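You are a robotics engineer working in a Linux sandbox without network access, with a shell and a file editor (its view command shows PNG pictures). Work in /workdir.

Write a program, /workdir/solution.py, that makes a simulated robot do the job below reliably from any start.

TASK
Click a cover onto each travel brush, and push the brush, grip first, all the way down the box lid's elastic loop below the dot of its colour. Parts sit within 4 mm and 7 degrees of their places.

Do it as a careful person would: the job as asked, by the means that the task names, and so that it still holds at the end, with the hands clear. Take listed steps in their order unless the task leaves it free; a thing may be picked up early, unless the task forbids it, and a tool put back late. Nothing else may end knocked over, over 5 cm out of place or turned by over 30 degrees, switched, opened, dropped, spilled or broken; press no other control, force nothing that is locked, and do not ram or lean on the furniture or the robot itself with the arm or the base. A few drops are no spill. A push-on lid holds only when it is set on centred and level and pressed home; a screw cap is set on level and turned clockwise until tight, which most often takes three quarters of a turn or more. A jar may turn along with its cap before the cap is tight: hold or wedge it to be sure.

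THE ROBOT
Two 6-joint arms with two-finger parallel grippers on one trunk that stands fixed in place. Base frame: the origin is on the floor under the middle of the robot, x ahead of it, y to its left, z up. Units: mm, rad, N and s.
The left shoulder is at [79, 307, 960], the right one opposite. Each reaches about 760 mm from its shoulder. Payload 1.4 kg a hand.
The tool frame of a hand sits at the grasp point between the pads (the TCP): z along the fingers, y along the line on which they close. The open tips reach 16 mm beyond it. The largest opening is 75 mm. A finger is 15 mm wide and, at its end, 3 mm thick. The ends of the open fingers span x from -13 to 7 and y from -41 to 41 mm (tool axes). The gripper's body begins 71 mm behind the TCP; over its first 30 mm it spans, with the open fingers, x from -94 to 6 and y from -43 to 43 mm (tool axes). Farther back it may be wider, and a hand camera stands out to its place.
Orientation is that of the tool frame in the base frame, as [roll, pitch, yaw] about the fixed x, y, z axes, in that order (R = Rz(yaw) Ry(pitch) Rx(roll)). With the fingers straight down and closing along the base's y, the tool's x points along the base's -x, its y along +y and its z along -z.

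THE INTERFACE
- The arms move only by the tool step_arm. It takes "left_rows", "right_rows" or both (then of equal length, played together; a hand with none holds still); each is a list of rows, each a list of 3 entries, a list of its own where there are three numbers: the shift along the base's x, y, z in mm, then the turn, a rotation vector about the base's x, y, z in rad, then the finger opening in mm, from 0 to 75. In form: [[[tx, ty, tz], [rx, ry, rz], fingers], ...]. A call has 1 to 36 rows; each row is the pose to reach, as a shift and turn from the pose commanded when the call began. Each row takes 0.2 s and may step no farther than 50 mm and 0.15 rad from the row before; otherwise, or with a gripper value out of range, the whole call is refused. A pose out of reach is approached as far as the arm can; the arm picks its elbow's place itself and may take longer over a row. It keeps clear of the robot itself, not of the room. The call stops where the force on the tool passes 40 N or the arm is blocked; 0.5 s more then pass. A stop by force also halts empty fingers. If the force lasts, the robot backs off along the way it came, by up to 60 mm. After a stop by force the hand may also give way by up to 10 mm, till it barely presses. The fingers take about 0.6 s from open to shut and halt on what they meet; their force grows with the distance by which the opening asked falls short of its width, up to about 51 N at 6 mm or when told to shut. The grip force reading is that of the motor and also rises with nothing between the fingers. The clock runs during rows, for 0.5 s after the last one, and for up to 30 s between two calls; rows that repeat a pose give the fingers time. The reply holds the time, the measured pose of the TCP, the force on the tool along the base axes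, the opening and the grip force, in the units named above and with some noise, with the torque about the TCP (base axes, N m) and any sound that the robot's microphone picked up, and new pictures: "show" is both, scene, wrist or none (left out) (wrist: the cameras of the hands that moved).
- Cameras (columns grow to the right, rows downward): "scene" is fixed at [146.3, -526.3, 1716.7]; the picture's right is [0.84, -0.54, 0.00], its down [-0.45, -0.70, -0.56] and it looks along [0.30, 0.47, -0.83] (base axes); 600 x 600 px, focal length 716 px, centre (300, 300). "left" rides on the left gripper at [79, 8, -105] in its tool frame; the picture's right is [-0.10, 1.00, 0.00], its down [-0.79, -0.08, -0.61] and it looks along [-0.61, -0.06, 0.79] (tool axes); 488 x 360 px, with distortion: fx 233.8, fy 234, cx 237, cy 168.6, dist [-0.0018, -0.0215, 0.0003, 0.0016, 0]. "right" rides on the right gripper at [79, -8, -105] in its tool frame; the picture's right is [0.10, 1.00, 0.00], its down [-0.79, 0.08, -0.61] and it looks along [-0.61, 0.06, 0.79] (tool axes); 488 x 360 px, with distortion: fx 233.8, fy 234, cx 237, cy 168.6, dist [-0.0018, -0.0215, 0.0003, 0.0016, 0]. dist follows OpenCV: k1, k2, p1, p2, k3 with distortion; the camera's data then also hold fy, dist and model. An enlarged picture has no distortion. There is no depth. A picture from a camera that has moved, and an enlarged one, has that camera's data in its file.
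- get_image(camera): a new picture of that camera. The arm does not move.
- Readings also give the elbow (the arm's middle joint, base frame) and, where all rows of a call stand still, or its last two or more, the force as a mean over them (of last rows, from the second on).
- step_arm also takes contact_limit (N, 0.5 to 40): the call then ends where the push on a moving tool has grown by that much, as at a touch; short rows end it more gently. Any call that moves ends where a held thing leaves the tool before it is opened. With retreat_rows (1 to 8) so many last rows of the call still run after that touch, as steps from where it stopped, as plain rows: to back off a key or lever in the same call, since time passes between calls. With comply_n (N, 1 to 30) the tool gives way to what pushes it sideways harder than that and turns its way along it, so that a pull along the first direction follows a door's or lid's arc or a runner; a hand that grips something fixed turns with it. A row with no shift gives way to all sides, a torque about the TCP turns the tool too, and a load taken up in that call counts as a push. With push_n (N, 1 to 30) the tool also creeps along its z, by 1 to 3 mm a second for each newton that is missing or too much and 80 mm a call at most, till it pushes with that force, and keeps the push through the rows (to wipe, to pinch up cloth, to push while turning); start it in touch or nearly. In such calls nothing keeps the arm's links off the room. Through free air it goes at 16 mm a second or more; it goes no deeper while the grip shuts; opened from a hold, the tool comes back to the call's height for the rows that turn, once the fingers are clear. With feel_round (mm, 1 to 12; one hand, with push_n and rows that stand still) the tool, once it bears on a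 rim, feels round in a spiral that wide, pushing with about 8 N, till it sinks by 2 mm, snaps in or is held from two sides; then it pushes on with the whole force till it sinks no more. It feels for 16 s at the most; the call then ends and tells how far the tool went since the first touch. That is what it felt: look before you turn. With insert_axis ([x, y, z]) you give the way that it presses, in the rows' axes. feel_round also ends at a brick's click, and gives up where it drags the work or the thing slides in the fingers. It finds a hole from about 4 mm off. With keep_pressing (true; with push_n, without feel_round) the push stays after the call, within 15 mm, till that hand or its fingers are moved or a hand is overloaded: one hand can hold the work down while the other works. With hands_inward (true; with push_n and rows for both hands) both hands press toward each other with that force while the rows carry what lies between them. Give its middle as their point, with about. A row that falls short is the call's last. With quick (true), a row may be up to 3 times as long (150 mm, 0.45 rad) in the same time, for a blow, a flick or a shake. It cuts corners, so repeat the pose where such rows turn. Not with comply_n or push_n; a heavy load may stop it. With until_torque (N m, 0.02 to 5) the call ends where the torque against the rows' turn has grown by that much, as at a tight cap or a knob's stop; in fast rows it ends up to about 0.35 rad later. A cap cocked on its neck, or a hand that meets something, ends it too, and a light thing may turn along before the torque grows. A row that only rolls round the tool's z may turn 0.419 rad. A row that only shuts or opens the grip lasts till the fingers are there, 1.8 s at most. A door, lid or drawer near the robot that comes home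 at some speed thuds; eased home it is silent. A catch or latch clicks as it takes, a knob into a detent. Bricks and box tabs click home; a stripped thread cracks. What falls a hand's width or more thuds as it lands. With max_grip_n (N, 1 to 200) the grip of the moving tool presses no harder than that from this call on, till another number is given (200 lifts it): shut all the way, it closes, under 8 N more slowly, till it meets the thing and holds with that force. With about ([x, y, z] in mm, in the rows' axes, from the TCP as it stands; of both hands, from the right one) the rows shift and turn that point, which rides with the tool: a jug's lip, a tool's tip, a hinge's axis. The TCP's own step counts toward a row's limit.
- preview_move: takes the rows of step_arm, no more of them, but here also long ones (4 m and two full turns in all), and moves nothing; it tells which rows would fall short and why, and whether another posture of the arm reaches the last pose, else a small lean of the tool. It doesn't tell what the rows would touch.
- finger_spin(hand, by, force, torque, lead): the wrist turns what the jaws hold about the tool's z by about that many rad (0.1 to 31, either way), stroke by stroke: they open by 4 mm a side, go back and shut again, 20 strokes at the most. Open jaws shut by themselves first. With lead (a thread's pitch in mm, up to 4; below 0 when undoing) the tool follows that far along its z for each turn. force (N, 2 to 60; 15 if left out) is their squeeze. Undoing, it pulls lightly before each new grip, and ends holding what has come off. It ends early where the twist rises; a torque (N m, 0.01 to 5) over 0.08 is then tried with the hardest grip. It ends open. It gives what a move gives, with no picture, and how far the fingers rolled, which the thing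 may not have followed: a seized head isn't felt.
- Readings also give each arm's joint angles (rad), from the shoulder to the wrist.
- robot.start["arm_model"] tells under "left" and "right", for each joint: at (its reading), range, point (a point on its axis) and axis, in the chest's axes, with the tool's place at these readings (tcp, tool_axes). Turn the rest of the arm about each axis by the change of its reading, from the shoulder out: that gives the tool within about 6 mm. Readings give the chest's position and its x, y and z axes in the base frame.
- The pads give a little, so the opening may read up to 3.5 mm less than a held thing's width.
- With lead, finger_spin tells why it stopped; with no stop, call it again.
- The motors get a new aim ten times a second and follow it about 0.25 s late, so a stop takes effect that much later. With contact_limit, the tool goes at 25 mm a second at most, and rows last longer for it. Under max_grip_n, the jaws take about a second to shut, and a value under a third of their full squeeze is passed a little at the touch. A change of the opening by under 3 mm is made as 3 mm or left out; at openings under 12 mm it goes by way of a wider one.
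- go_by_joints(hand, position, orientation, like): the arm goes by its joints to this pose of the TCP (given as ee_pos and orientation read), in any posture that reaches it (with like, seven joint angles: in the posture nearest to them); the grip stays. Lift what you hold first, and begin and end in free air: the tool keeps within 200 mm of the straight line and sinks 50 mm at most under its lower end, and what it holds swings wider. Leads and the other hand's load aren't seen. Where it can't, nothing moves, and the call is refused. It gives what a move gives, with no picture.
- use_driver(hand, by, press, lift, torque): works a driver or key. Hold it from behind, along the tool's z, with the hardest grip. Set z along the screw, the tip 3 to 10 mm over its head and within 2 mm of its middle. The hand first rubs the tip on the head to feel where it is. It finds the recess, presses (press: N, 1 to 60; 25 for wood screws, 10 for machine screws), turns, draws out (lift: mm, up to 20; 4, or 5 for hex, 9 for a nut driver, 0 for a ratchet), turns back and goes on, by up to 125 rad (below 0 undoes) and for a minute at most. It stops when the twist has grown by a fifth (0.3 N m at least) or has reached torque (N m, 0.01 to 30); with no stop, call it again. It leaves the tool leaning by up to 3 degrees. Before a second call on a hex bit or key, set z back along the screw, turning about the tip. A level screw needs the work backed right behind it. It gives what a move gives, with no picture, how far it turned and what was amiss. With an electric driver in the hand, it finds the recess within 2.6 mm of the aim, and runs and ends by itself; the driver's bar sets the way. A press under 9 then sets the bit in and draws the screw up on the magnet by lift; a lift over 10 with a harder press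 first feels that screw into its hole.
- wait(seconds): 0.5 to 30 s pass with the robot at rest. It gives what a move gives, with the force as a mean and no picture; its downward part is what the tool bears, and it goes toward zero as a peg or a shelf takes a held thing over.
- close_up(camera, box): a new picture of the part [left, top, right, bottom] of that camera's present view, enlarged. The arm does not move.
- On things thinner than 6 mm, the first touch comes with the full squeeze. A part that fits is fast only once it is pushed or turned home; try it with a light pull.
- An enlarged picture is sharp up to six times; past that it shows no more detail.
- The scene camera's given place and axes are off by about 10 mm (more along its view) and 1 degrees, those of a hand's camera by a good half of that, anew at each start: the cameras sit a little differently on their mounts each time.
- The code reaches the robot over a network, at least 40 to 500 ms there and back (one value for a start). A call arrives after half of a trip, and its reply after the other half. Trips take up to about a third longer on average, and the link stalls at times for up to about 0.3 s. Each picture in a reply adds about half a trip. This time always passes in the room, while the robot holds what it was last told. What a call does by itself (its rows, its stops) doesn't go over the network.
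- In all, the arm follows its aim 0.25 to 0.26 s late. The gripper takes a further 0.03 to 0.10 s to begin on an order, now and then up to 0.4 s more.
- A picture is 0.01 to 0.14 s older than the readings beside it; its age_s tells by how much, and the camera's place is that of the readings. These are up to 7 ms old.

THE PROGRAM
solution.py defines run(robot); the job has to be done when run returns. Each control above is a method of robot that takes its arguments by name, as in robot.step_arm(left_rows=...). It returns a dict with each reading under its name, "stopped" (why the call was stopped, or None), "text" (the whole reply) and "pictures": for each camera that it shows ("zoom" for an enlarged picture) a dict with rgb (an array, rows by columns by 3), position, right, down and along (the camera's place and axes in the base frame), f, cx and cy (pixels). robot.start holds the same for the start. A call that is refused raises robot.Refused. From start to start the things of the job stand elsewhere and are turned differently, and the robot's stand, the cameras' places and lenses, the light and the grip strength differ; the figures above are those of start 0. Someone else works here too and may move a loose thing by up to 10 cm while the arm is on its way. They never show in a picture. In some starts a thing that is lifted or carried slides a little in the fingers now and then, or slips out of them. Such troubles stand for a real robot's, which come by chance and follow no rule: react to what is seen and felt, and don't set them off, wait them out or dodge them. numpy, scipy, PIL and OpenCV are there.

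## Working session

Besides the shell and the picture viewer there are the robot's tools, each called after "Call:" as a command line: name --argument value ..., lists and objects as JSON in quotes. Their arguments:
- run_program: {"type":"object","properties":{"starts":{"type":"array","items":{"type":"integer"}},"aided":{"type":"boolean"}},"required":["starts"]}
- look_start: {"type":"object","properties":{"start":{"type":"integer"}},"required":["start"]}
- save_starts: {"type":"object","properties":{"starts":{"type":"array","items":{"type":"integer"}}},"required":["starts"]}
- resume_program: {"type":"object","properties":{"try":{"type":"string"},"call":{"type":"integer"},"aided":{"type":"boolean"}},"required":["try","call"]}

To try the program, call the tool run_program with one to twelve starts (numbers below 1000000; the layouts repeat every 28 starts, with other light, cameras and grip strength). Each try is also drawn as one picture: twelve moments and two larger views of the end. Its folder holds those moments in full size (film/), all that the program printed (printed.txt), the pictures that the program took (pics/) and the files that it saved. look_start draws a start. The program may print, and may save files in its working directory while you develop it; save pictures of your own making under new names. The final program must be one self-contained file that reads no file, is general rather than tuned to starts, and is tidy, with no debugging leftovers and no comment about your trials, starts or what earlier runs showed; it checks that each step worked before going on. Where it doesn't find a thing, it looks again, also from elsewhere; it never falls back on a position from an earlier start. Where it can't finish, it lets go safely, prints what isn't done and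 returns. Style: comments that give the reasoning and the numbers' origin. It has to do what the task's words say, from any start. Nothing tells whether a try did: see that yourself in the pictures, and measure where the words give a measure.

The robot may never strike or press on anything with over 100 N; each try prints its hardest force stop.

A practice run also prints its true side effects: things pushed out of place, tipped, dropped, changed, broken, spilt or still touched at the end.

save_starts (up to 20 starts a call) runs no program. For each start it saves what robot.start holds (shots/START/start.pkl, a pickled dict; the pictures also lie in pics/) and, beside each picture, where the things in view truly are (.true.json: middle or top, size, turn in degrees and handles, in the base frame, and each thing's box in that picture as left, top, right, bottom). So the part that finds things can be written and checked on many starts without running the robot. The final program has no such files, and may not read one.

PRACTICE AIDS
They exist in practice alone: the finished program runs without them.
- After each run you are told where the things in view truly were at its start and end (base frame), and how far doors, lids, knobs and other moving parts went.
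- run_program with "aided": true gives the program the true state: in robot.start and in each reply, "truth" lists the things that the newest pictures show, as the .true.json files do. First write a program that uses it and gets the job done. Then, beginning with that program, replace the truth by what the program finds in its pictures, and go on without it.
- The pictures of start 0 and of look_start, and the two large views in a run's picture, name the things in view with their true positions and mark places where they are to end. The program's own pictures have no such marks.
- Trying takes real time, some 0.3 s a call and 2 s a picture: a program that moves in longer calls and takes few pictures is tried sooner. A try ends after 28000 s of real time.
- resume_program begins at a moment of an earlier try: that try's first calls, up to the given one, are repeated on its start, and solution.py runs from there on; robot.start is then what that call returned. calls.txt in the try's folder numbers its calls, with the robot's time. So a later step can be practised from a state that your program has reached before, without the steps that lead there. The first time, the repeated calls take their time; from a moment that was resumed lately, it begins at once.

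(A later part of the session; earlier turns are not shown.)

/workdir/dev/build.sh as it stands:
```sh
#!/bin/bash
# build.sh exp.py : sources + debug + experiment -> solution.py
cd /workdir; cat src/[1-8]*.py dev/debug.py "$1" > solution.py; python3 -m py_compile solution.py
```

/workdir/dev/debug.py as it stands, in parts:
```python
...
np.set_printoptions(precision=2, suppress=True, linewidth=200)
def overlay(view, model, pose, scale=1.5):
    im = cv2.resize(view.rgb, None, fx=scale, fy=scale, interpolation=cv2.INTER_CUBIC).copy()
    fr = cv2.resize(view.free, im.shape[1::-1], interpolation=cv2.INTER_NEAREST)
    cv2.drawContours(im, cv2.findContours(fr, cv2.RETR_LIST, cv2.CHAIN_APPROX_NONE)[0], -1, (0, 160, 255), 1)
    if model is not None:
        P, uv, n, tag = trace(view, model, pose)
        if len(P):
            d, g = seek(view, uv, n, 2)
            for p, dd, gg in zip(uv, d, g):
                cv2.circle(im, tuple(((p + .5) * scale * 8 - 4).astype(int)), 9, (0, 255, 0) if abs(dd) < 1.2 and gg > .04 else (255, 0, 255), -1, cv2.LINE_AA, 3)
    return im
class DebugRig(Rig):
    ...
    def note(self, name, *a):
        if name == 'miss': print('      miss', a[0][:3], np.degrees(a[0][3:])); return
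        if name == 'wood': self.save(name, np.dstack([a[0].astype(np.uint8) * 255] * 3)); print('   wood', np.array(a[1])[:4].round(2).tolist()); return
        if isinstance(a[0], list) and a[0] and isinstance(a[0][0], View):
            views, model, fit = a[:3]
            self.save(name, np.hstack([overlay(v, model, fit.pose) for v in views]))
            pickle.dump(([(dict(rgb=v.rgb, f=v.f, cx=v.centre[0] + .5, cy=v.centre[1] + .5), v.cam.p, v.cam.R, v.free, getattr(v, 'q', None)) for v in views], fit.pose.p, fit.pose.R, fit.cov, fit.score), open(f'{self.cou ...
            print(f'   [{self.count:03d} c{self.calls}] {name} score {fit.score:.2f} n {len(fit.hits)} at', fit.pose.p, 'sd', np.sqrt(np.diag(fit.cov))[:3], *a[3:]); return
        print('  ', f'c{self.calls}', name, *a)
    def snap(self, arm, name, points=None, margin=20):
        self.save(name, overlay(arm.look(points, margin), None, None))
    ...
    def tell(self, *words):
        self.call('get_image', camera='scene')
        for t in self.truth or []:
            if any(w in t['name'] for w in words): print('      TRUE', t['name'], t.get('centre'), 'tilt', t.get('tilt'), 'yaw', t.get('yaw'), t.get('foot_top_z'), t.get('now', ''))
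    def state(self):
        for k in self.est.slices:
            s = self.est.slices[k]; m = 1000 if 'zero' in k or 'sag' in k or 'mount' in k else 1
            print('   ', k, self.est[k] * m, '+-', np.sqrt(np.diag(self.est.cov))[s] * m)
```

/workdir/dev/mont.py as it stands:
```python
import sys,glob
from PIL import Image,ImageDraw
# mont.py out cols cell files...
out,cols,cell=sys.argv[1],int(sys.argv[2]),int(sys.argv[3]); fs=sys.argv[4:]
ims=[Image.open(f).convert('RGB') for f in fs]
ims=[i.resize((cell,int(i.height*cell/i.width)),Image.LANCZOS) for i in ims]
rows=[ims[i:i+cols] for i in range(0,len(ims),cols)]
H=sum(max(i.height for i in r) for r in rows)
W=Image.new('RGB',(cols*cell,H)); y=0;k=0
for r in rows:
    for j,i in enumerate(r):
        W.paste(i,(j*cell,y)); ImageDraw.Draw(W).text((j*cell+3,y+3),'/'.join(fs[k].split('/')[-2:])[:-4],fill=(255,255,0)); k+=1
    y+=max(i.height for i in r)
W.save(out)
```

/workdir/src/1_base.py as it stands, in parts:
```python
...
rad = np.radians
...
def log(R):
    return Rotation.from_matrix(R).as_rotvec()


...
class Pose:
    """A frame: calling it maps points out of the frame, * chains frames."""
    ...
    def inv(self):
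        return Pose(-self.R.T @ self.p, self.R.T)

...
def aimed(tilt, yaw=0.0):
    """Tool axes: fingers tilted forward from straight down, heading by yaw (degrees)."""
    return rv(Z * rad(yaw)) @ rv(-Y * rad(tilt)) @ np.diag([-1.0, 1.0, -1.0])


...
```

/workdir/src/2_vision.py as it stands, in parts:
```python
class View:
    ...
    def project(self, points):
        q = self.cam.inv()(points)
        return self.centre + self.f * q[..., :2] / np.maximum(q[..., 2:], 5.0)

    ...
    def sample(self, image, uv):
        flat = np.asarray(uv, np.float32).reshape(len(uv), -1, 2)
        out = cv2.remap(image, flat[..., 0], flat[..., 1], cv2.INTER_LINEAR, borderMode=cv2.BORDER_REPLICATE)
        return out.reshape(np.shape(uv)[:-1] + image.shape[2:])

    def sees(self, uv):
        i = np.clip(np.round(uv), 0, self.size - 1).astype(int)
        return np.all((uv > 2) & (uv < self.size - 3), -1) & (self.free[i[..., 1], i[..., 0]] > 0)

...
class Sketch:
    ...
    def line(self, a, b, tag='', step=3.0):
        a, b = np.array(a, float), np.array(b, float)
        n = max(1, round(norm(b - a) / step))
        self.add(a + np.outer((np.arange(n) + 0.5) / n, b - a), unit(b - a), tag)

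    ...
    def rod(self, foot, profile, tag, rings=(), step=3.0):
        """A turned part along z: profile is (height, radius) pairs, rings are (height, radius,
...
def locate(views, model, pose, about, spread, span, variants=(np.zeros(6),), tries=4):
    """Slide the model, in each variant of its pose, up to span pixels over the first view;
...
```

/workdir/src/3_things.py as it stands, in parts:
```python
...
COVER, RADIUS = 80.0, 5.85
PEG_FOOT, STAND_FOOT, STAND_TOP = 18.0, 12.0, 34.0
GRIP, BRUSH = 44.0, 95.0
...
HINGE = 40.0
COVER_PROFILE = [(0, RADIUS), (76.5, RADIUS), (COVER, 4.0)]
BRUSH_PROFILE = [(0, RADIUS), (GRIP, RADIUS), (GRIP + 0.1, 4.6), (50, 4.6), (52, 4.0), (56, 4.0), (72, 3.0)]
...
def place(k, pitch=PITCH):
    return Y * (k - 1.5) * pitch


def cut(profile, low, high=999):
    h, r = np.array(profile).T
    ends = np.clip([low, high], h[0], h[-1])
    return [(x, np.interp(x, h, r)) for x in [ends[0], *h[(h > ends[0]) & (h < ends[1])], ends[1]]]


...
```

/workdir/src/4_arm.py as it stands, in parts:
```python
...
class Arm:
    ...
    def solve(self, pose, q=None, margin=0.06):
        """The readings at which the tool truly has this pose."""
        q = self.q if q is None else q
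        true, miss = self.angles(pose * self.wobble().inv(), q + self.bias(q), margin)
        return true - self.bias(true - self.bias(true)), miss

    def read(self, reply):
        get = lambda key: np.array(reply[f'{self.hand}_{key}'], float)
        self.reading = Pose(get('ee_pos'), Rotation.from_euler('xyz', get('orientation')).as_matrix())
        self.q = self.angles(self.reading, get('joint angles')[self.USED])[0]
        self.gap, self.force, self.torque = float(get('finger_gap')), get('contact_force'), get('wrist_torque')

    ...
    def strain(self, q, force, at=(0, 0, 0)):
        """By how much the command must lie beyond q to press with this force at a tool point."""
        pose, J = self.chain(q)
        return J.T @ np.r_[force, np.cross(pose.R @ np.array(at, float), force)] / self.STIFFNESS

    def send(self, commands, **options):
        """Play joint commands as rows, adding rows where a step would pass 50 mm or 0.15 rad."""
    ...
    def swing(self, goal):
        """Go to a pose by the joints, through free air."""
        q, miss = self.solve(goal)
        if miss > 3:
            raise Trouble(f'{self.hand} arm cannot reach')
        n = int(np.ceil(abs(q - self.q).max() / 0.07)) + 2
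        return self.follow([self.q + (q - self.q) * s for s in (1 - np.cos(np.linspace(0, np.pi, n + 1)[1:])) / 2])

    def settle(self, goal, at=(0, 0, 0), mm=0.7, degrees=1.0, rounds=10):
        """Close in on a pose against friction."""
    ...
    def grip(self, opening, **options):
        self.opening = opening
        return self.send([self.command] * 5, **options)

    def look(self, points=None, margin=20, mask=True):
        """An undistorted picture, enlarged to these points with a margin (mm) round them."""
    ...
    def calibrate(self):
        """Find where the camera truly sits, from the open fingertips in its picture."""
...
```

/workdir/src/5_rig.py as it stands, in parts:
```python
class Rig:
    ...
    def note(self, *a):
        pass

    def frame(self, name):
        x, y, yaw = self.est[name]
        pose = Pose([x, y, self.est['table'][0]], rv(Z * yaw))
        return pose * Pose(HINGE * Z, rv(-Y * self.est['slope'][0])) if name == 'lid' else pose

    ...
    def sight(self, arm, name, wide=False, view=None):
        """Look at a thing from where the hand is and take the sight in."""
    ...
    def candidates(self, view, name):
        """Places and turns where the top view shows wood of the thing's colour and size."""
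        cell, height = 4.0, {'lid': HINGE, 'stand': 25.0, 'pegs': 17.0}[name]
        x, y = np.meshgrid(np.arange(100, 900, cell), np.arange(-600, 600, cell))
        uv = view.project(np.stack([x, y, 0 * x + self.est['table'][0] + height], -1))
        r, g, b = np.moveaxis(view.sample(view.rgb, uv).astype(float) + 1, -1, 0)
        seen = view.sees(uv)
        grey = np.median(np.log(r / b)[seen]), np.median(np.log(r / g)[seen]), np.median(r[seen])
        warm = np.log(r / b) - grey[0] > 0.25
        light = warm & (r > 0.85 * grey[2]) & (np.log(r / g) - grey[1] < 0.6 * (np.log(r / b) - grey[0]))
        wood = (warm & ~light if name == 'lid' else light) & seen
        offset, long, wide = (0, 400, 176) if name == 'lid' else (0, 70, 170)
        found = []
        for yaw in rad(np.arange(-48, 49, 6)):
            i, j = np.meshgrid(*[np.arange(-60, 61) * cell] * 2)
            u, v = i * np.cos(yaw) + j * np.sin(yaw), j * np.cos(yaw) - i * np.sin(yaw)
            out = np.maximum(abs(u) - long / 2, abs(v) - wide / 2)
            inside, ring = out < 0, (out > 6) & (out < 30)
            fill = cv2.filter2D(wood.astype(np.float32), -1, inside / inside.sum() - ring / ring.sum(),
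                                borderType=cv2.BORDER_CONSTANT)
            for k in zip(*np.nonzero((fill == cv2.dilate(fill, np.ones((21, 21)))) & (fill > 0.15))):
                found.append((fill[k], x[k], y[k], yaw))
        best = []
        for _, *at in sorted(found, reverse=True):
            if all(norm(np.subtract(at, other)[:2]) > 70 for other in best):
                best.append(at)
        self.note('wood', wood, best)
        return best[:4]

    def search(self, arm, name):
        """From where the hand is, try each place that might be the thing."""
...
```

Call:
run_program --starts '[0,11]' --aided true

```text
start 0: the program ran to its end; ended at 24 s after 21 calls; force stops 0; side effects: none; picture: runs/010_start0/film.png
truly, at the start (base frame, mm): walnut sketch box middle [440.0, -140.0, 760.0], turned -90.0 degrees; red travel brush middle [471.0, 75.0, 798.0], turned -80.0 degrees; yellow travel brush middle [456.0, 154.0, 799.0], turned -80.0 degrees; green travel brush middle [478.0, 36.0, 800.0], turned -80.0 degrees; blue travel brush middle [463.0, 114.0, 801.0], turned -80.0 degrees; brass travel cover middle [488.0, -292.0, 798.0], turned -95.0 degrees; brass travel cover middle [485.0, -332.0, 798.0], turned -95.0 degrees; brass travel cover middle [481.0, -372.0, 798.0], turned -95.0 degrees; brass travel cover middle [477.0, -412.0, 798.0], turned -95.0 degrees; label middle [666.0, 445.0, 815.0], turned -90.0 degrees; drilled brush stand middle [467.0, 95.0, 757.0], turned -80.0 degrees; cover peg block middle [483.0, -352.0, 759.0], turned -95.0 degrees; teal mailer right front ear middle [527.0, 690.0, 741.0], turned to -0.0 degrees (shut 90.0, open 0.0); teal mailer right inner wall middle [610.0,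 623.0, 741.0], turned to 0.0 degrees (shut 90.0, open 0.0)
truly, at the end (base frame, mm): walnut sketch box middle [440.0, -140.0, 760.0], turned -90.0 degrees; red travel brush middle [471.0, 75.0, 798.0], turned -80.0 degrees; yellow travel brush middle [456.0, 154.0, 799.0], turned -80.0 degrees; green travel brush middle [478.0, 36.0, 800.0], turned -80.0 degrees; blue travel brush middle [463.0, 114.0, 801.0], turned -80.0 degrees; brass travel cover middle [488.0, -292.0, 798.0], turned -95.0 degrees; brass travel cover middle [485.0, -332.0, 798.0], turned -95.0 degrees; brass travel cover middle [481.0, -372.0, 798.0], turned -95.0 degrees; brass travel cover middle [477.0, -412.0, 798.0], turned -95.0 degrees; red brush loop middle [582.0, -89.0, 795.0], slid to -0.0 (shut 0.0, open 3.0); yellow brush loop middle [582.0, -123.0, 795.0], slid to -0.0 (shut 0.0, open 3.0); drilled brush stand middle [467.0, 95.0, 757.0], turned -80.0 degrees; green brush loop middle [582.0, -157.0, 795.0], slid to -0.0 (shut 0.0, open 3.0); blue brush loop middle [582.0, -191.0, 795.0], slid to -0.0 (shut 0.0, open 3.0); walnut box lid middle [647.0, -140.0, 832.0], turned to 145.0 degrees (shut 0.0, open 145.0); cover peg block middle [483.0, -352.0, 759.0], turned -95.0 degrees
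truly, parts that move: teal mailer right front ear turns from 90 (shut) to 0 (open) degrees: -0 at the start, -0 to -0 on the way, -0 at the end; teal mailer right inner wall turns from 90 (shut) to 0 (open) degrees: 0 at the start, 0 to 0 on the way, 0 at the end; red brush loop slides from 0 (shut) to 3 (open) mm: -0 at the start, -0 to -0 on the way, -0 at the end; yellow brush loop slides from 0 (shut) to 3 (open) mm: -0 at the start, -0 to -0 on the way, -0 at the end; blue brush loop slides from 0 (shut) to 3 (open) mm: -0 at the start, -0 to -0 on the way, -0 at the end; green brush loop slides from 0 (shut) to 3 (open) mm: -0 at the start, -0 to -0 on the way, -0 at the end; walnut box lid turns from 0 (shut) to 145 (open) degrees: 145 at the start, 145 to 145 on the way, 145 at the end
.25  1.18 -4.74] sd [0.15 0.1  0.25]
   [004 c8] fingers score 0.80 n 112 at [ 0.06 -0.02  0.23] sd [0.09 0.06 0.12]
calibrated True [ 72.11  -9.52 -99.83]
   wood [[716.0, -256.0, 0.63], [468.0, 84.0, 0.1], [664.0, 452.0, -0.73], [408.0, 524.0, -0.73]]
   [006 c10] stand score 0.29 n 267 at [ 704.21 -285.74  763.57] sd [8.21 8.16 5.08]
   [007 c11] stand score 0.86 n 278 at [472.42  83.37 747.16] sd [0.74 0.32 1.07]
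      miss [ 2.99 -0.35  7.13] [-0.52 -2.33  2.55]
   wood [[472.0, -352.0, -0.1], [824.0, 396.0, -0.73], [452.0, 100.0, 0.21], [580.0, 352.0, -0.73]]
   [009 c13] pegs score 0.93 n 327 at [ 471.71 -352.01  732.76] sd [0.46 0.25 0.64]
      miss [ 0.83 -0.08 -4.65] [0.13 1.84 0.79]
True True
   wood [[528.0, -140.0, 0.0], [436.0, -136.0, -0.1], [460.0, -216.0, -0.84], [688.0, -104.0, -0.1]]
   [011 c17] lid score 0.88 n 224 at [ 553.37 -140.16  780.18] sd [1.48 0.23 1.1 ]
      miss [25.62 -0.79  0.08] [ 0.33  0.34 -0.26]
True
   [012 c18] pegs score 0.92 n 327 at [ 484.16 -351.37  739.13] sd [0.45 0.48 0.57]
      miss [-0.99  0.71 -0.47] [ 0.26  0.31 -0.02]
   [013 c19] stand score 0.83 n 276 at [470.77  94.77 739.99] sd [0.64 0.5  0.93]
      miss [14.87  8.09 -0.14] [ 0.29 -0.42  2.01]
   [014 c20] stand score 0.87 n 275 at [464.08 102.21 738.3 ] sd [0.86 0.67 1.17]
      miss [-1.79  3.98 -1.78] [ 0.09 -0.44 -0.12]
    left zero [-28.33  -0.53   3.67  37.9   -7.5   28.87] +- [11.26 13.35 19.87 17.03  7.59 14.24]
    left sag [ 4.35 16.87  4.92] +- [3.98 5.98 5.  ]
    left mount [-1.58 -0.69 -0.36] +- [4.69 4.68 4.98]
    left wobble [-0.3  -0.26 -0.2   0.   -0.   -0.  ] +- [0.87 0.88 0.88 0.   0.   0.  ]
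    right zero [ 22.65  -7.6    3.23 -22.52  11.16  -4.35] +- [ 8.67 12.55 20.17 16.49  7.14 14.29]
    right sag [ 4.26 16.91  4.93] +- [3.96 5.98 5.  ]
    right mount [ 0.1  -2.5   0.07] +- [4.67 4.61 4.98]
    right wobble [ 0.26 -0.11  0.22  0.   -0.   -0.  ] +- [0.88 0.88 0.85 0.   0.   0.  ]
    table [739.7] +- [4.12]
    slope [0.61] +- [0.01]
    lid [ 549.96 -130.03    0.02] +- [2.97 3.87 0.01]
    stand [460.42 102.71   0.21] +- [2.52 3.31 0.01]
    pegs [ 486.64 -343.99   -0.07] +- [4.27 3.36 0.01]
      TRUE walnut sketch box [440.0, -140.0, 760.0] tilt 0 yaw -90.0 [740.0, 780.0] 
      TRUE drilled brush stand [467.0, 95.0, 757.0] tilt 0 yaw -80.0 [740.0, 774.0] 
      TRUE walnut box lid [647.0, -140.0, 832.0] tilt None yaw None None 145.0
      TRUE cover peg block [483.0, -352.0, 759.0] tilt 0 yaw -95.0 [740.0, 779.0]

start 11: the program ran to its end; ended at 21 s after 24 calls; force stops 0; side effects: none; picture: runs/010_start11/film.png
truly, at the start (base frame, mm): walnut sketch box middle [290.0, -140.0, 760.0], turned -90.0 degrees; red travel brush middle [302.0, 59.0, 798.0], turned -100.0 degrees; yellow travel brush middle [315.0, 138.0, 799.0], turned -100.0 degrees; green travel brush middle [295.0, 20.0, 800.0], turned -100.0 degrees; blue travel brush middle [308.0, 99.0, 801.0], turned -100.0 degrees; brass travel cover middle [313.0, -310.0, 798.0], turned -67.0 degrees; brass travel cover middle [329.0, -347.0, 798.0], turned -67.0 degrees; brass travel cover middle [344.0, -384.0, 798.0], turned -67.0 degrees; brass travel cover middle [360.0, -421.0, 798.0], turned -67.0 degrees; drilled brush stand middle [305.0, 79.0, 757.0], turned -100.0 degrees; cover peg block middle [337.0, -365.0, 759.0], turned -67.0 degrees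; blue brush loop middle [432.0, -191.0, 795.0], slid to -0.0 (shut 0.0, open 3.0); red brush loop middle [432.0, -89.0, 795.0], slid to -0.0 (shut 0.0, open 3.0); green brush loop middle [432.0, -157.0, 795.0], slid to -0.0 (shut 0.0, open 3.0); yellow brush loop middle [432.0, -123.0, 795.0], slid to -0.0 (shut 0.0, open 3.0); walnut box lid middle [497.0, -140.0, 832.0], turned to 145.0 degrees (shut 0.0, open 145.0)
truly, at the end (base frame, mm): walnut sketch box middle [290.0, -140.0, 760.0], turned -90.0 degrees; red travel brush middle [302.0, 59.0, 798.0], turned -100.0 degrees; yellow travel brush middle [315.0, 138.0, 799.0], turned -100.0 degrees; green travel brush middle [295.0, 20.0, 800.0], turned -100.0 degrees; blue travel brush middle [308.0, 99.0, 801.0], turned -100.0 degrees; brass travel cover middle [313.0, -310.0, 798.0], turned -67.0 degrees; brass travel cover middle [329.0, -347.0, 798.0], turned -67.0 degrees; brass travel cover middle [344.0, -384.0, 798.0], turned -67.0 degrees; brass travel cover middle [360.0, -421.0, 798.0], turned -67.0 degrees; red brush loop middle [432.0, -89.0, 795.0], slid to -0.0 (shut 0.0, open 3.0); yellow brush loop middle [432.0, -123.0, 795.0], slid to -0.0 (shut 0.0, open 3.0); walnut box lid middle [497.0, -140.0, 832.0], turned to 145.0 degrees (shut 0.0, open 145.0); green brush loop middle [432.0, -157.0, 795.0], slid to -0.0 (shut 0.0, open 3.0); blue brush loop middle [432.0, -191.0, 795.0], slid to -0.0 (shut 0.0, open 3.0); drilled brush stand middle [305.0, 79.0, 757.0], turned -100.0 degrees; label middle [516.0, 445.0, 815.0], turned -90.0 degrees
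truly, parts that move: blue brush loop slides from 0 (shut) to 3 (open) mm: -0 at the start, -0 to -0 on the way, -0 at the end; red brush loop slides from 0 (shut) to 3 (open) mm: -0 at the start, -0 to -0 on the way, -0 at the end; green brush loop slides from 0 (shut) to 3 (open) mm: -0 at the start, -0 to -0 on the way, -0 at the end; yellow brush loop slides from 0 (shut) to 3 (open) mm: -0 at the start, -0 to -0 on the way, -0 at the end; walnut box lid turns from 0 (shut) to 145 (open) degrees: 145 at the start, 145 to 145 on the way, 145 at the end
9.75    5.01 -105.37]
   [003 c6] fingers score 0.82 n 112 at [-1.42  0.48 -6.74] sd [0.15 0.1  0.25]
   [004 c8] fingers score 0.78 n 112 at [0.11 0.05 0.24] sd [0.09 0.06 0.12]
calibrated True [ 80.58  -9.33 -97.99]
   wood [[732.0, 544.0, -0.73], [700.0, -260.0, -0.1], [368.0, 420.0, -0.1], [524.0, -180.0, 0.52]]
   [006 c10] stand score 0.10 n 216 at [741.61 565.18 782.98] sd [15.96 12.02  9.12]
   [007 c11] stand score 0.25 n 194 at [ 721.77 -273.27  766.9 ] sd [6.96 6.86 4.45]
   [008 c12] stand score 0.14 n 245 at [356.75 412.44 744.9 ] sd [2.16 2.49 5.45]
   [009 c13] stand score 0.17 n 273 at [ 502.84 -207.45  693.95] sd [5.88 8.04 8.23]
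   wood [[356.0, -368.0, 0.42], [784.0, -80.0, 0.0], [564.0, -116.0, 0.84], [852.0, 516.0, -0.21]]
   [011 c15] pegs score 0.87 n 295 at [ 351.46 -362.4   743.47] sd [0.44 0.44 0.93]
      miss [-6.13  5.7   3.43] [-0.17 -2.6   0.38]
False True
   wood [[476.0, -124.0, 0.1], [400.0, -128.0, 0.0], [440.0, -188.0, -0.84], [576.0, -120.0, 0.1]]
   [013 c19] lid score 0.45 n 254 at [ 424.77 -134.19  754.76] sd [0.84 0.43 1.11]
   [014 c20] lid score 0.90 n 275 at [ 392.64 -130.25  776.13] sd [0.49 0.28 0.69]
      miss [-7.31 -0.57 -1.03] [0.05 0.01 1.35]
True
   [015 c21] pegs score 0.80 n 110 at [ 332.73 -358.05  737.24] sd [0.57 1.2  1.37]
      miss [ 1.28  3.68 -0.18] [ 0.24  0.23 -0.04]
   [016 c22] stand score 0.08 n 273 at [ 508.42 -177.29  726.41] sd [4.97 1.52 6.97]
   [017 c23] stand score 0.05 n 279 at [ 520.41 -185.83  728.66] sd [4.81 8.   5.87]
    left zero [0. 0. 0. 0. 0. 0.] +- [35. 35. 35. 35. 35. 50.]
    left sag [ 4. 17.  5.] +- [4. 6. 5.]
    left mount [0. 0. 0.] +- [5. 5. 5.]
    left wobble [0. 0. 0. 0. 0. 0.] +- [0.9 0.9 0.9 0.  0.  0. ]
    right zero [ 4.92 -6.05 18.27 34.37 -8.48 20.74] +- [31.85 13.75 22.84 19.12  6.89 15.39]
    right sag [ 4.16 17.32  5.06] +- [3.96 5.99 5.  ]
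    right mount [ 0.29 -1.73  0.2 ] +- [4.62 4.64 4.98]
    right wobble [ 0.1  -0.32  0.08  0.   -0.   -0.  ] +- [0.91 0.88 0.87 0.   0.   0.  ]
    table [739.42] +- [5.03]
    slope [0.61] +- [0.01]
    lid [ 386.94 -134.82    0.01] +- [ 5.82 11.07  0.04]
    stand [ 524.   -180.      0.52] +- [40.  40.   0.3]
    pegs [ 324.71 -361.04    0.41] +- [5.44 8.9  0.03]
      TRUE walnut sketch box [290.0, -140.0, 760.0] tilt 0 yaw -90.0 [740.0, 780.0] 
      TRUE walnut box lid [497.0, -140.0, 832.0] tilt None yaw None None 145.0
      TRUE drilled brush stand [305.0, 79.0, 757.0] tilt 0 yaw -100.0 [740.0, 774.0]
```

```bash
cd /workdir; ls runs/010_start11 runs/010_start11/pics; python3 dev/mont.py /tmp/m.png 3 520 runs/010_start11/pics/*zoom*.png 2>/dev/null; python3 - <<'E'
import glob
fs=sorted(glob.glob('/workdir/runs/010_start11/pics/*.png')); print(fs)
E
python3 dev/mont.py /tmp/m.png 3 520 runs/010_start11/{001,005,010,011,012,014}*.jpg runs/010_start0/{007,009,011}*.jpg
```

```text
runs/010_start11:
001_fingers.jpg
001_fingers.pkl
002_fingers.jpg
002_fingers.pkl
003_fingers.jpg
003_fingers.pkl
004_fingers.jpg
004_fingers.pkl
005_wood.jpg
006_stand.jpg
006_stand.pkl
007_stand.jpg
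007_stand.pkl
008_stand.jpg
008_stand.pkl
009_stand.jpg
009_stand.pkl
010_wood.jpg
011_pegs.jpg
011_pegs.pkl
012_wood.jpg
013_lid.jpg
013_lid.pkl
014_lid.jpg
014_lid.pkl
015_pegs.jpg
015_pegs.pkl
016_stand.jpg
016_stand.pkl
017_stand.jpg
017_stand.pkl
calls.txt
film
film.png
pics
printed.txt
solution.py

runs/010_start11/pics:
000_left.json
000_left.png
000_right.json
000_right.png
000_scene.json
000_scene.png
002_zoom.json
002_zoom.png
003_zoom.json
003_zoom.png
004_zoom.json
004_zoom.png
007_zoom.json
007_zoom.png
008_zoom.json
008_zoom.png
009_zoom.json
009_zoom.png
010_zoom.json
010_zoom.png
011_zoom.json
011_zoom.png
012_zoom.json
012_zoom.png
013_zoom.json
013_zoom.png
014_zoom.json
014_zoom.png
015_zoom.json
015_zoom.png
016_zoom.json
016_zoom.png
021_zoom.json
021_zoom.png
022_zoom.json
022_zoom.png
023_zoom.json
023_zoom.png
024_zoom.json
024_zoom.png
025_zoom.json
025_zoom.png
026_zoom.json
026_zoom.png
027_scene.json
027_scene.png
['/workdir/runs/010_start11/pics/000_left.png', '/workdir/runs/010_start11/pics/000_right.png', '/workdir/runs/010_start11/pics/000_scene.png', '/workdir/runs/010_start11/pics/002_zoom.png', '/workdir/runs/010_start11/pics/003_zoom.png', '/workdir/runs/010_start11/pics/004_zoom.png', '/workdir/runs/010_start11/pics/007_zoom.png', '/workdir/runs/010_start11/pics/008_zoom.png', '/workdir/runs/010_start11/pics/009_zoom.png', '/workdir/runs/010_start11/pics/010_zoom.png', '/workdir/runs/010_start11/pics/011_zoom.png', '/workdir/runs/010_start11/pics/012_zoom.png', '/workdir/runs/010_start11/pics/013_zoom.png', '/workdir/runs/010_start11/pics/014_zoom.png', '/workdir/runs/010_start11/pics/015_zoom.png', '/workdir/runs/010_start11/pics/016_zoom.png', '/workdir/runs/010_start11/pics/021_zoom.png', '/workdir/runs/010_start11/pics/022_zoom.png',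 '/workdir/runs/010_start11/pics/023_zoom.png', '/workdir/runs/010_start11/pics/024_zoom.png', '/workdir/runs/010_start11/pics/025_zoom.png', '/workdir/runs/010_start11/pics/026_zoom.png', '/workdir/runs/010_start11/pics/027_scene.png']
```

View /tmp/m.png

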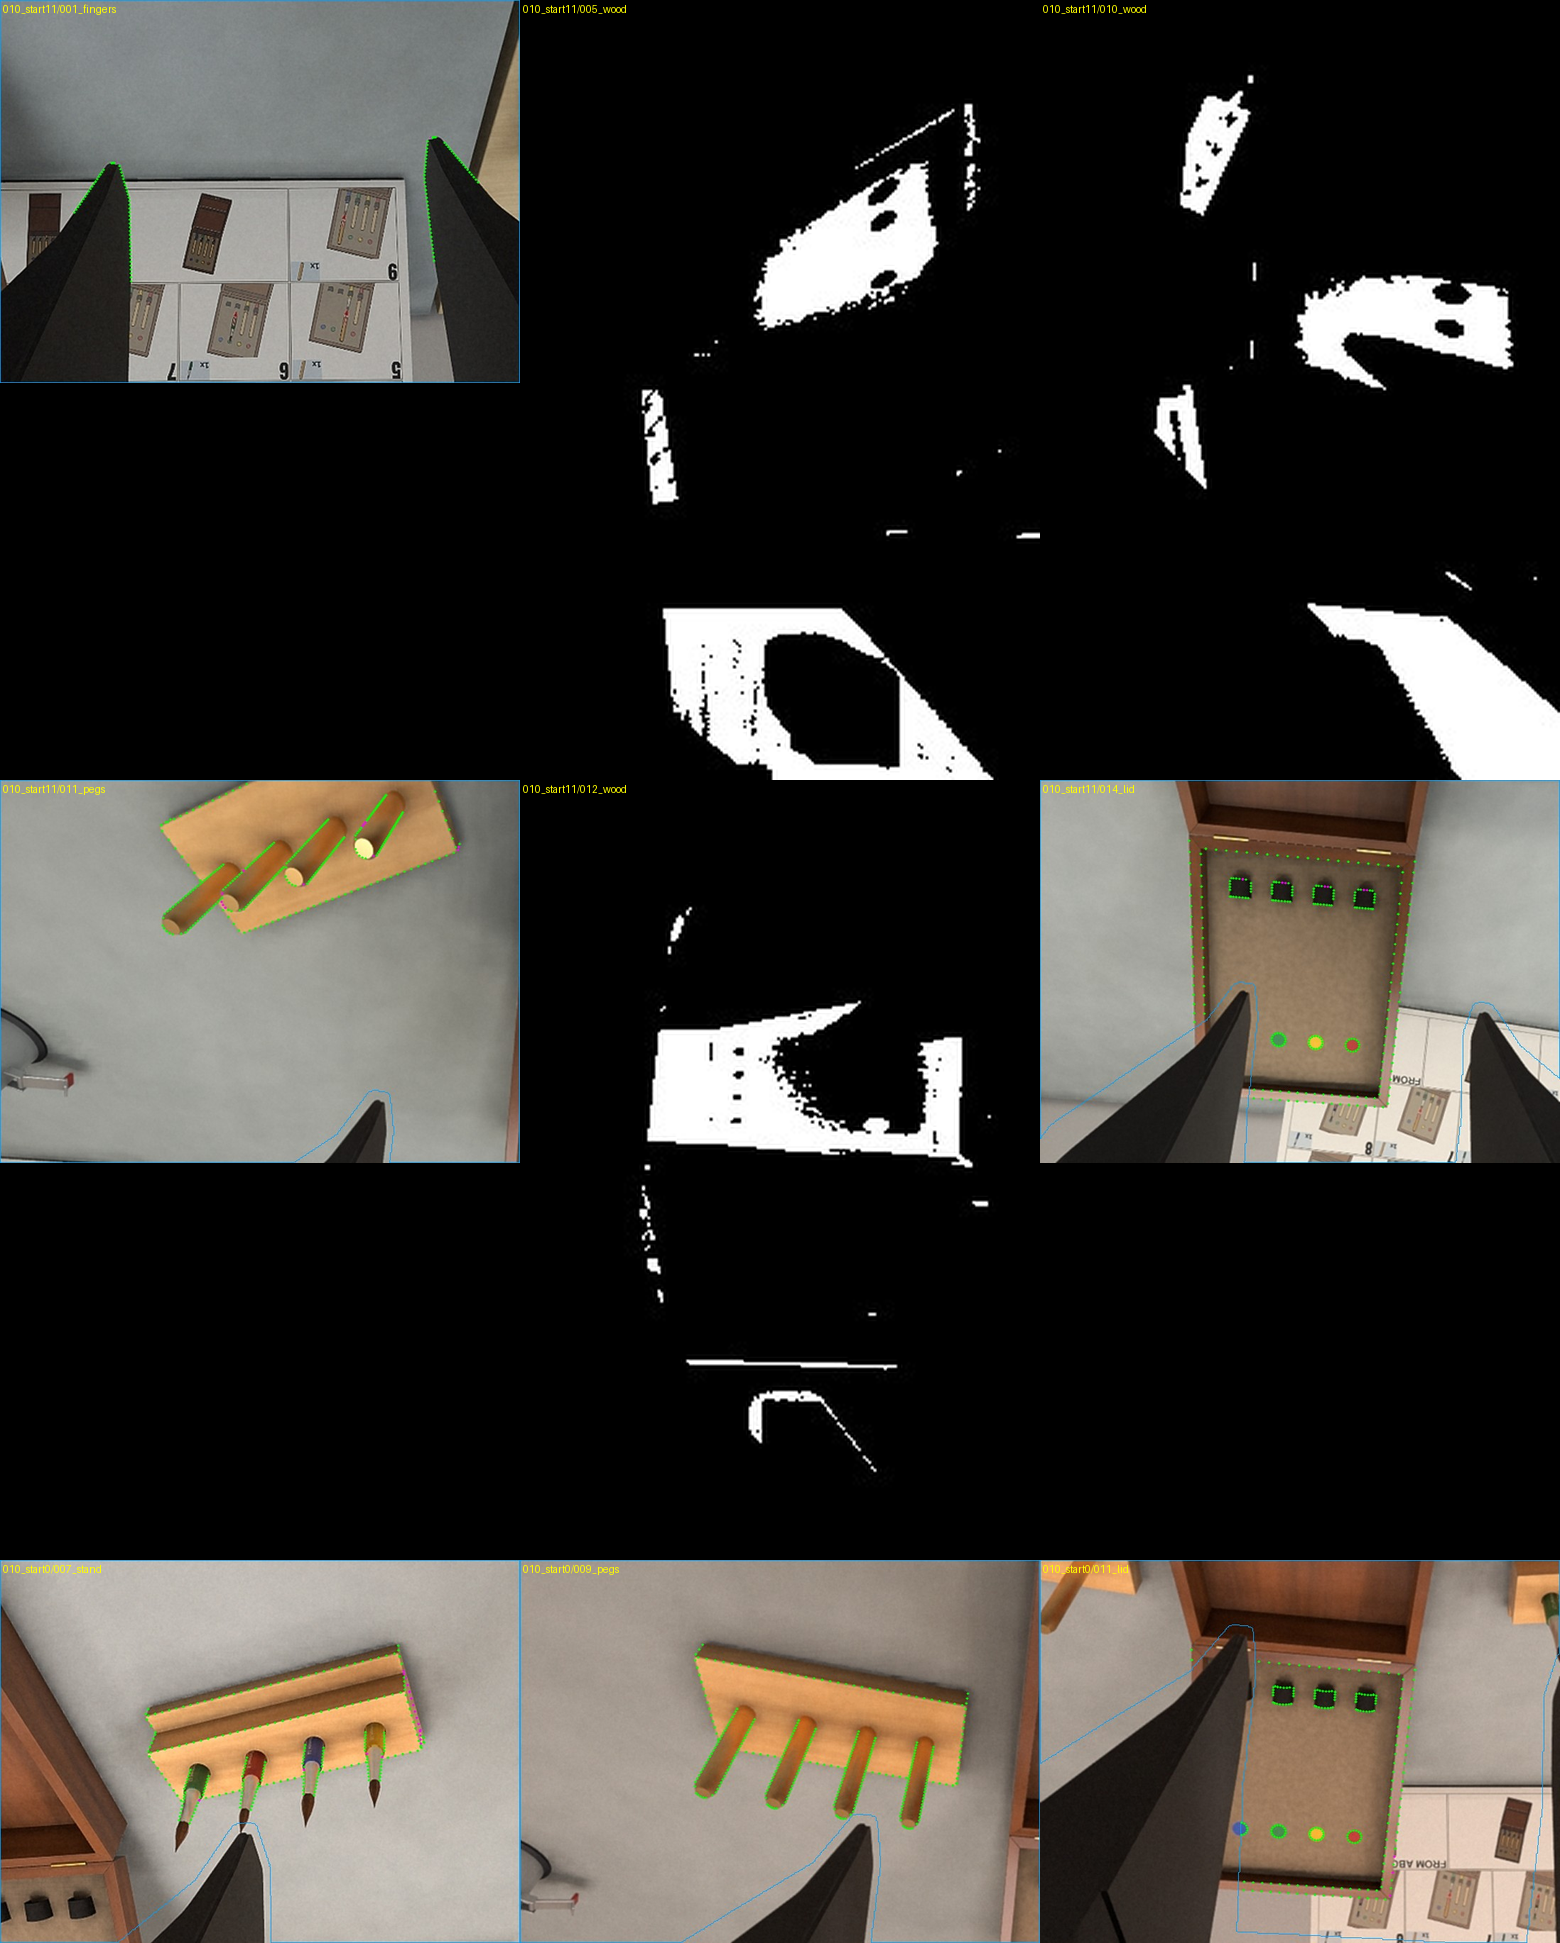

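```bash
cd /workdir; python3 - <<'E'
s=open('src/5_rig.py').read()
a=s.index("        cell, height = 4.0"); b=s.index("        found = []")
s=s[:a]+'''        cell, height = 4.0, HINGE if name == 'lid' else 20.0
        x, y = np.meshgrid(np.arange(100, 900, cell), np.arange(-600, 600, cell))
        uv = view.project(np.stack([x, y, 0 * x + self.est['table'][0] + height], -1))
        r, _, b = np.moveaxis(view.sample(view.rgb, uv).astype(float) + 4, -1, 0)
        seen, warmth = view.sees(uv), np.log(r / b)
        wood = seen * np.where(warmth > np.percentile(warmth[seen], 30) + 0.25, 1.0, -1.0)
        long, wide = (420, 176) if name == 'lid' else (70, 170)
'''+s[b:]
s=s.replace("""            fill = cv2.filter2D(wood.astype(np.float32), -1, inside / inside.sum() - ring / ring.sum(),
                                borderType=cv2.BORDER_CONSTANT)""","""            fill = cv2.filter2D(wood, -1, inside / inside.sum() - ring / ring.sum(), borderType=cv2.BORDER_CONSTANT)""").replace("(fill > 0.15)","(fill > 0.3)")
open('src/5_rig.py','w').write(s)
s=open('dev/debug.py').read()
s=s.replace("np.dstack([a[0].astype(np.uint8) * 255] * 3)","np.dstack([(a[0] * 120 + 128).astype(np.uint8)] * 3)")
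s=s.replace("def overlay(","""_log = open('log.txt', 'w'); say = print
def print(*a):
    say(*a, file=_log, flush=True)
def overlay(""",1)
open('dev/debug.py','w').write(s)
E
cat > dev/common.py <<'E'
def rodmodel(kind, step=1.5):
    if kind == 'cover': return lambda s: s.rod((0, 0, 0), COVER_PROFILE, 'side', [(0, RADIUS, -1), (COVER, 4.0, 1)], step)
    if kind == 'brush': return lambda s: s.rod((0, 0, 0), cut(BRUSH_PROFILE, 22), 'side', [], step)
    if kind == 'both': return lambda s: s.rod((0, 0, 0), [(0, RADIUS), (GRIP + 76.5, RADIUS), (GRIP + COVER, 4.0)], 'side', [(0, RADIUS, -1), (GRIP + COVER, 4.0, 1)], step)
def turned(R, dev):
    B = np.kron(np.eye(2), R); return B @ np.diag(np.square(dev)) @ B.T
def heading(arm, p): d = p - arm.points[0]; return np.degrees(np.arctan2(d[1], d[0]))
def grasp(point, alpha, yaw, at=(0, 0, 3)):
    R = aimed(alpha, yaw); return Pose(point - R @ np.array(at, float), R)
def held(g, arm, kind, guess, h):
    """guess: rod in tool frame"""
    L = COVER if kind == 'cover' else COVER + GRIP
    pose = arm.pose() * guess
    view = arm.look(pose([[0, 0, 0], [0, 0, L]]), 14); T = arm.pose()
    n = T.R[:, 1]; a = pose.R[:, 2]
    S = turned(np.c_[np.cross(n, a), n, a], [4, .5, 6, .015, .1, .001])
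    fit = locate([view], rodmodel(kind), pose, [0, 0, h], S, 40, [np.r_[0, 0, 0, n * rad(x)] for x in (-6, 0, 6)])
    r = T.inv() * fit.pose
    g.note('held', [view], rodmodel(kind), fit, 'in hand', r([0, 0, h]), 'alpha', np.degrees(np.arctan2(-r.R[0, 2], -r.R[2, 2])).round(1), 'side', np.degrees(r.R[1, 2]).round(1), 'sd deg', np.degrees(np.sqrt(n @ fit.cov[3:, 3:] @ n)).round(2))
    return r
def setup(robot):
    g = DebugRig(robot); L, R = g.left, g.right
    for arm, y in ((L, 200), (R, -260)):
        arm.opening = 75
        arm.swing(Pose([310, y, 1010], aimed(5)))
        print('calibrated', arm.calibrate(), arm.mount.p)
    print(g.search(L, 'stand'), g.search(R, 'pegs'))
    L.swing(Pose([300, 330, 1010], aimed(5))); g.sight(L, 'stand')
    R.swing(Pose([330, g.frame('stand').p[1] / 2 + g.frame('pegs').p[1] / 2, 1010], aimed(8)))
    print(g.search(R, 'lid'))
    g.sight(R, 'pegs'); g.sight(R, 'stand')
    return g, L, R
def show(arm, tag): 
    print('   ', tag, 'c%d' % arm.rig.calls, arm.pose().p, 'F', arm.force, 'T', arm.torque, 'gap', arm.gap, 'grip', arm.rig.last[arm.hand + '_gripper_force'], 'lead', (1000 * (arm.command - arm.q)).round())
E
cat > dev/e2.py <<'E'
def run(robot):
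    g, L, R = setup(robot)
    k = 3; alpha = 40
    P = lambda h: g.frame('pegs')(place(k) + Z * h)
    yaw = heading(R, P(0)); R.opening = 34
    G = lambda: grasp(P(PEG_FOOT + COVER - 20), alpha, yaw)
    R.swing(G() * Pose([0, 0, -50]) + [-30, 0, 60]); g.sight(R, 'pegs')
    R.line(G() * Pose([0, 0, -50]) + [-20, 0, 0]); g.sight(R, 'pegs')
    R.line(G()); print('settle', R.settle(G())); g.sight(R, 'pegs'); print('settle', R.settle(G())); show(R, 'at cover')
    g.snap(R, 'before', P(50), 50)
    R.grip(0); show(R, 'gripped'); g.snap(R, 'gripped', P(50), 50); g.tell('cover')
    inhand = R.pose().inv() * Pose(P(PEG_FOOT)); T = R.pose()
    for dz in (3, 8, 15, 30, 60):
        R.line(T + Z * dz, step=3); show(R, f'lift {dz}')
    g.holds['pegs'][k] = None
    inhand = held(g, R, 'cover', inhand, 60); g.tell('cover'); print((R.pose() * inhand)([0, 0, 40]))
    R.line(T + Z * 130)
    j = 0
    B = lambda h: g.frame('stand')(place(j) + Z * h)
    yaw = heading(R, B(0))
    def G(h):
        Rr = aimed(np.degrees(np.arctan2(-inhand.R[0, 2], -inhand.R[2, 2])), yaw)
        return Pose(B(h) - Rr @ inhand.p, Rr)
    back = -np.array([np.cos(rad(yaw)), np.sin(rad(yaw)), 0])
    R.swing(G(150) + back * 120); g.sight(R, 'stand')
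    R.line(G(120) + back * 70); g.sight(R, 'stand'); g.sight(L, 'stand')
    inhand = held(g, R, 'cover', inhand, 60)
    R.line(G(116)); print('settle', R.settle(G(116), inhand.p)); g.snap(R, 'over', B(105), 30); g.snap(L, 'overL', B(115), 30); g.tell('cover', 'green')
    for h in (105, 95, 85, 75, 68, 62):
        R.line(G(h), step=3); R.settle(G(h), inhand.p, 1.0, rounds=2); show(R, f'down {h}'); print('      mouth', g.frame('stand').inv()((R.pose() * inhand).p) - place(j))
    g.snap(L, 'downL', B(80), 60); g.tell('cover', 'green')
    R.grip(34); g.snap(L, 'releasedL', B(80), 60); g.tell('cover', 'green')
    R.line(R.pose() * Pose([0, 0, -50])); R.swing(Pose([300, -250, 1010], aimed(10)))
    g.holds['stand'][j] = 'covered'
    # left presses
    alpha = 20; yaw = heading(L, B(0)); L.opening = 34
    G = lambda: grasp(B(140 - 20), alpha, yaw, (-2, 0, 5))
    back = -np.array([np.cos(rad(yaw)), np.sin(rad(yaw)), 0])
    L.swing(G() + back * 50 + Z * 70); g.sight(L, 'stand')
    L.line(G() + Z * 40 + back * 15); g.sight(L, 'stand')
    L.line(G()); print('settle', L.settle(G())); g.sight(L, 'stand'); L.settle(G()); L.grip(0); show(L, 'gripped'); g.snap(L, 'gripL', B(80), 50)
    q0 = L.q.copy(); T = L.pose()
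    for F in (5, 10, 15, 20, 25, 30):
        q = L.solve(T + Z * (L.pose().p[2] - T.p[2] - 1))[0]
        L.send([q + L.strain(q, -Z * F)] * 5); show(L, f'press {F}')
        if 'click' in g.last['text'].lower(): print(g.last['text']); break
    g.snap(L, 'pressed', B(80), 50); g.tell('cover', 'green')
    T = L.pose()
    for dz in (2, 10, 30, 60):
        L.line(T + Z * dz, step=3); show(L, f'lift {dz}')
    g.snap(L, 'lifted'); g.tell('cover', 'green'); g.state()
E
sed -i 's#dev/debug.py "$1"#dev/debug.py "$@"#' dev/build.sh; dev/build.sh dev/common.py dev/e2.py
```

```text
(no output)
```

Call:
run_program --starts '[0]' --aided true

```text
start 0: the program ran to its end; ended at 160 s after 117 calls; force stops 0; side effects: tb cover0 is still touched; picture: runs/011_start0/film.png
truly, at the start (base frame, mm): walnut sketch box middle [440.0, -140.0, 760.0], turned -90.0 degrees; red travel brush middle [471.0, 75.0, 798.0], turned -80.0 degrees; yellow travel brush middle [456.0, 154.0, 799.0], turned -80.0 degrees; green travel brush middle [478.0, 36.0, 800.0], turned -80.0 degrees; blue travel brush middle [463.0, 114.0, 801.0], turned -80.0 degrees; brass travel cover middle [488.0, -292.0, 798.0], turned -95.0 degrees; brass travel cover middle [485.0, -332.0, 798.0], turned -95.0 degrees; brass travel cover middle [481.0, -372.0, 798.0], turned -95.0 degrees; brass travel cover middle [477.0, -412.0, 798.0], turned -95.0 degrees; label middle [666.0, 445.0, 815.0], turned -90.0 degrees; drilled brush stand middle [467.0, 95.0, 757.0], turned -80.0 degrees; cover peg block middle [483.0, -352.0, 759.0], turned -95.0 degrees; teal mailer right front ear middle [527.0, 690.0, 741.0], turned to -0.0 degrees (shut 90.0, open 0.0); teal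 mailer right inner wall middle [610.0, 623.0, 741.0], turned to 0.0 degrees (shut 90.0, open 0.0)
truly, at the end (base frame, mm): walnut sketch box middle [440.0, -140.0, 760.0], turned -90.0 degrees; red travel brush middle [468.0, 76.0, 798.0], turned -81.0 degrees; yellow travel brush middle [455.0, 155.0, 799.0], turned -81.0 degrees; green travel brush middle [467.0, 41.0, 837.0], turned -80.0 degrees; blue travel brush middle [462.0, 115.0, 801.0], turned -81.0 degrees; brass travel cover middle [469.0, 40.0, 873.0], turned -55.0 degrees; brass travel cover middle [483.0, -332.0, 798.0], turned -95.0 degrees; brass travel cover middle [480.0, -372.0, 798.0], turned -95.0 degrees; brass travel cover middle [477.0, -412.0, 798.0], turned -95.0 degrees; drilled brush stand middle [465.0, 95.0, 757.0], turned -81.0 degrees; red brush loop middle [582.0, -89.0, 795.0], slid to -0.0 (shut 0.0, open 3.0); yellow brush loop middle [582.0, -123.0, 795.0], slid to -0.0 (shut 0.0, open 3.0); green brush loop middle [582.0, -157.0, 795.0], slid to -0.0 (shut 0.0, open 3.0); walnut box lid middle [647.0, -140.0, 832.0], turned to 145.0 degrees (shut 0.0, open 145.0); blue brush loop middle [582.0, -191.0, 795.0], slid to -0.0 (shut 0.0, open 3.0); cover peg block middle [482.0, -352.0, 759.0], turned -95.0 degrees
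truly, parts that move: teal mailer right front ear turns from 90 (shut) to 0 (open) degrees: -0 at the start, -0 to -0 on the way, -0 at the end; teal mailer right inner wall turns from 90 (shut) to 0 (open) degrees: 0 at the start, 0 to 0 on the way, 0 at the end; blue brush loop slides from 0 (shut) to 3 (open) mm: -0 at the start, -0 to -0 on the way, -0 at the end; green brush loop slides from 0 (shut) to 3 (open) mm: -0 at the start, -0 to -0 on the way, -0 at the end; yellow brush loop slides from 0 (shut) to 3 (open) mm: -0 at the start, -0 to -0 on the way, -0 at the end; red brush loop slides from 0 (shut) to 3 (open) mm: -0 at the start, -0 to -0 on the way, -0 at the end; walnut box lid turns from 0 (shut) to 145 (open) degrees: 145 at the start, 145 to 145 on the way, 145 at the end
```

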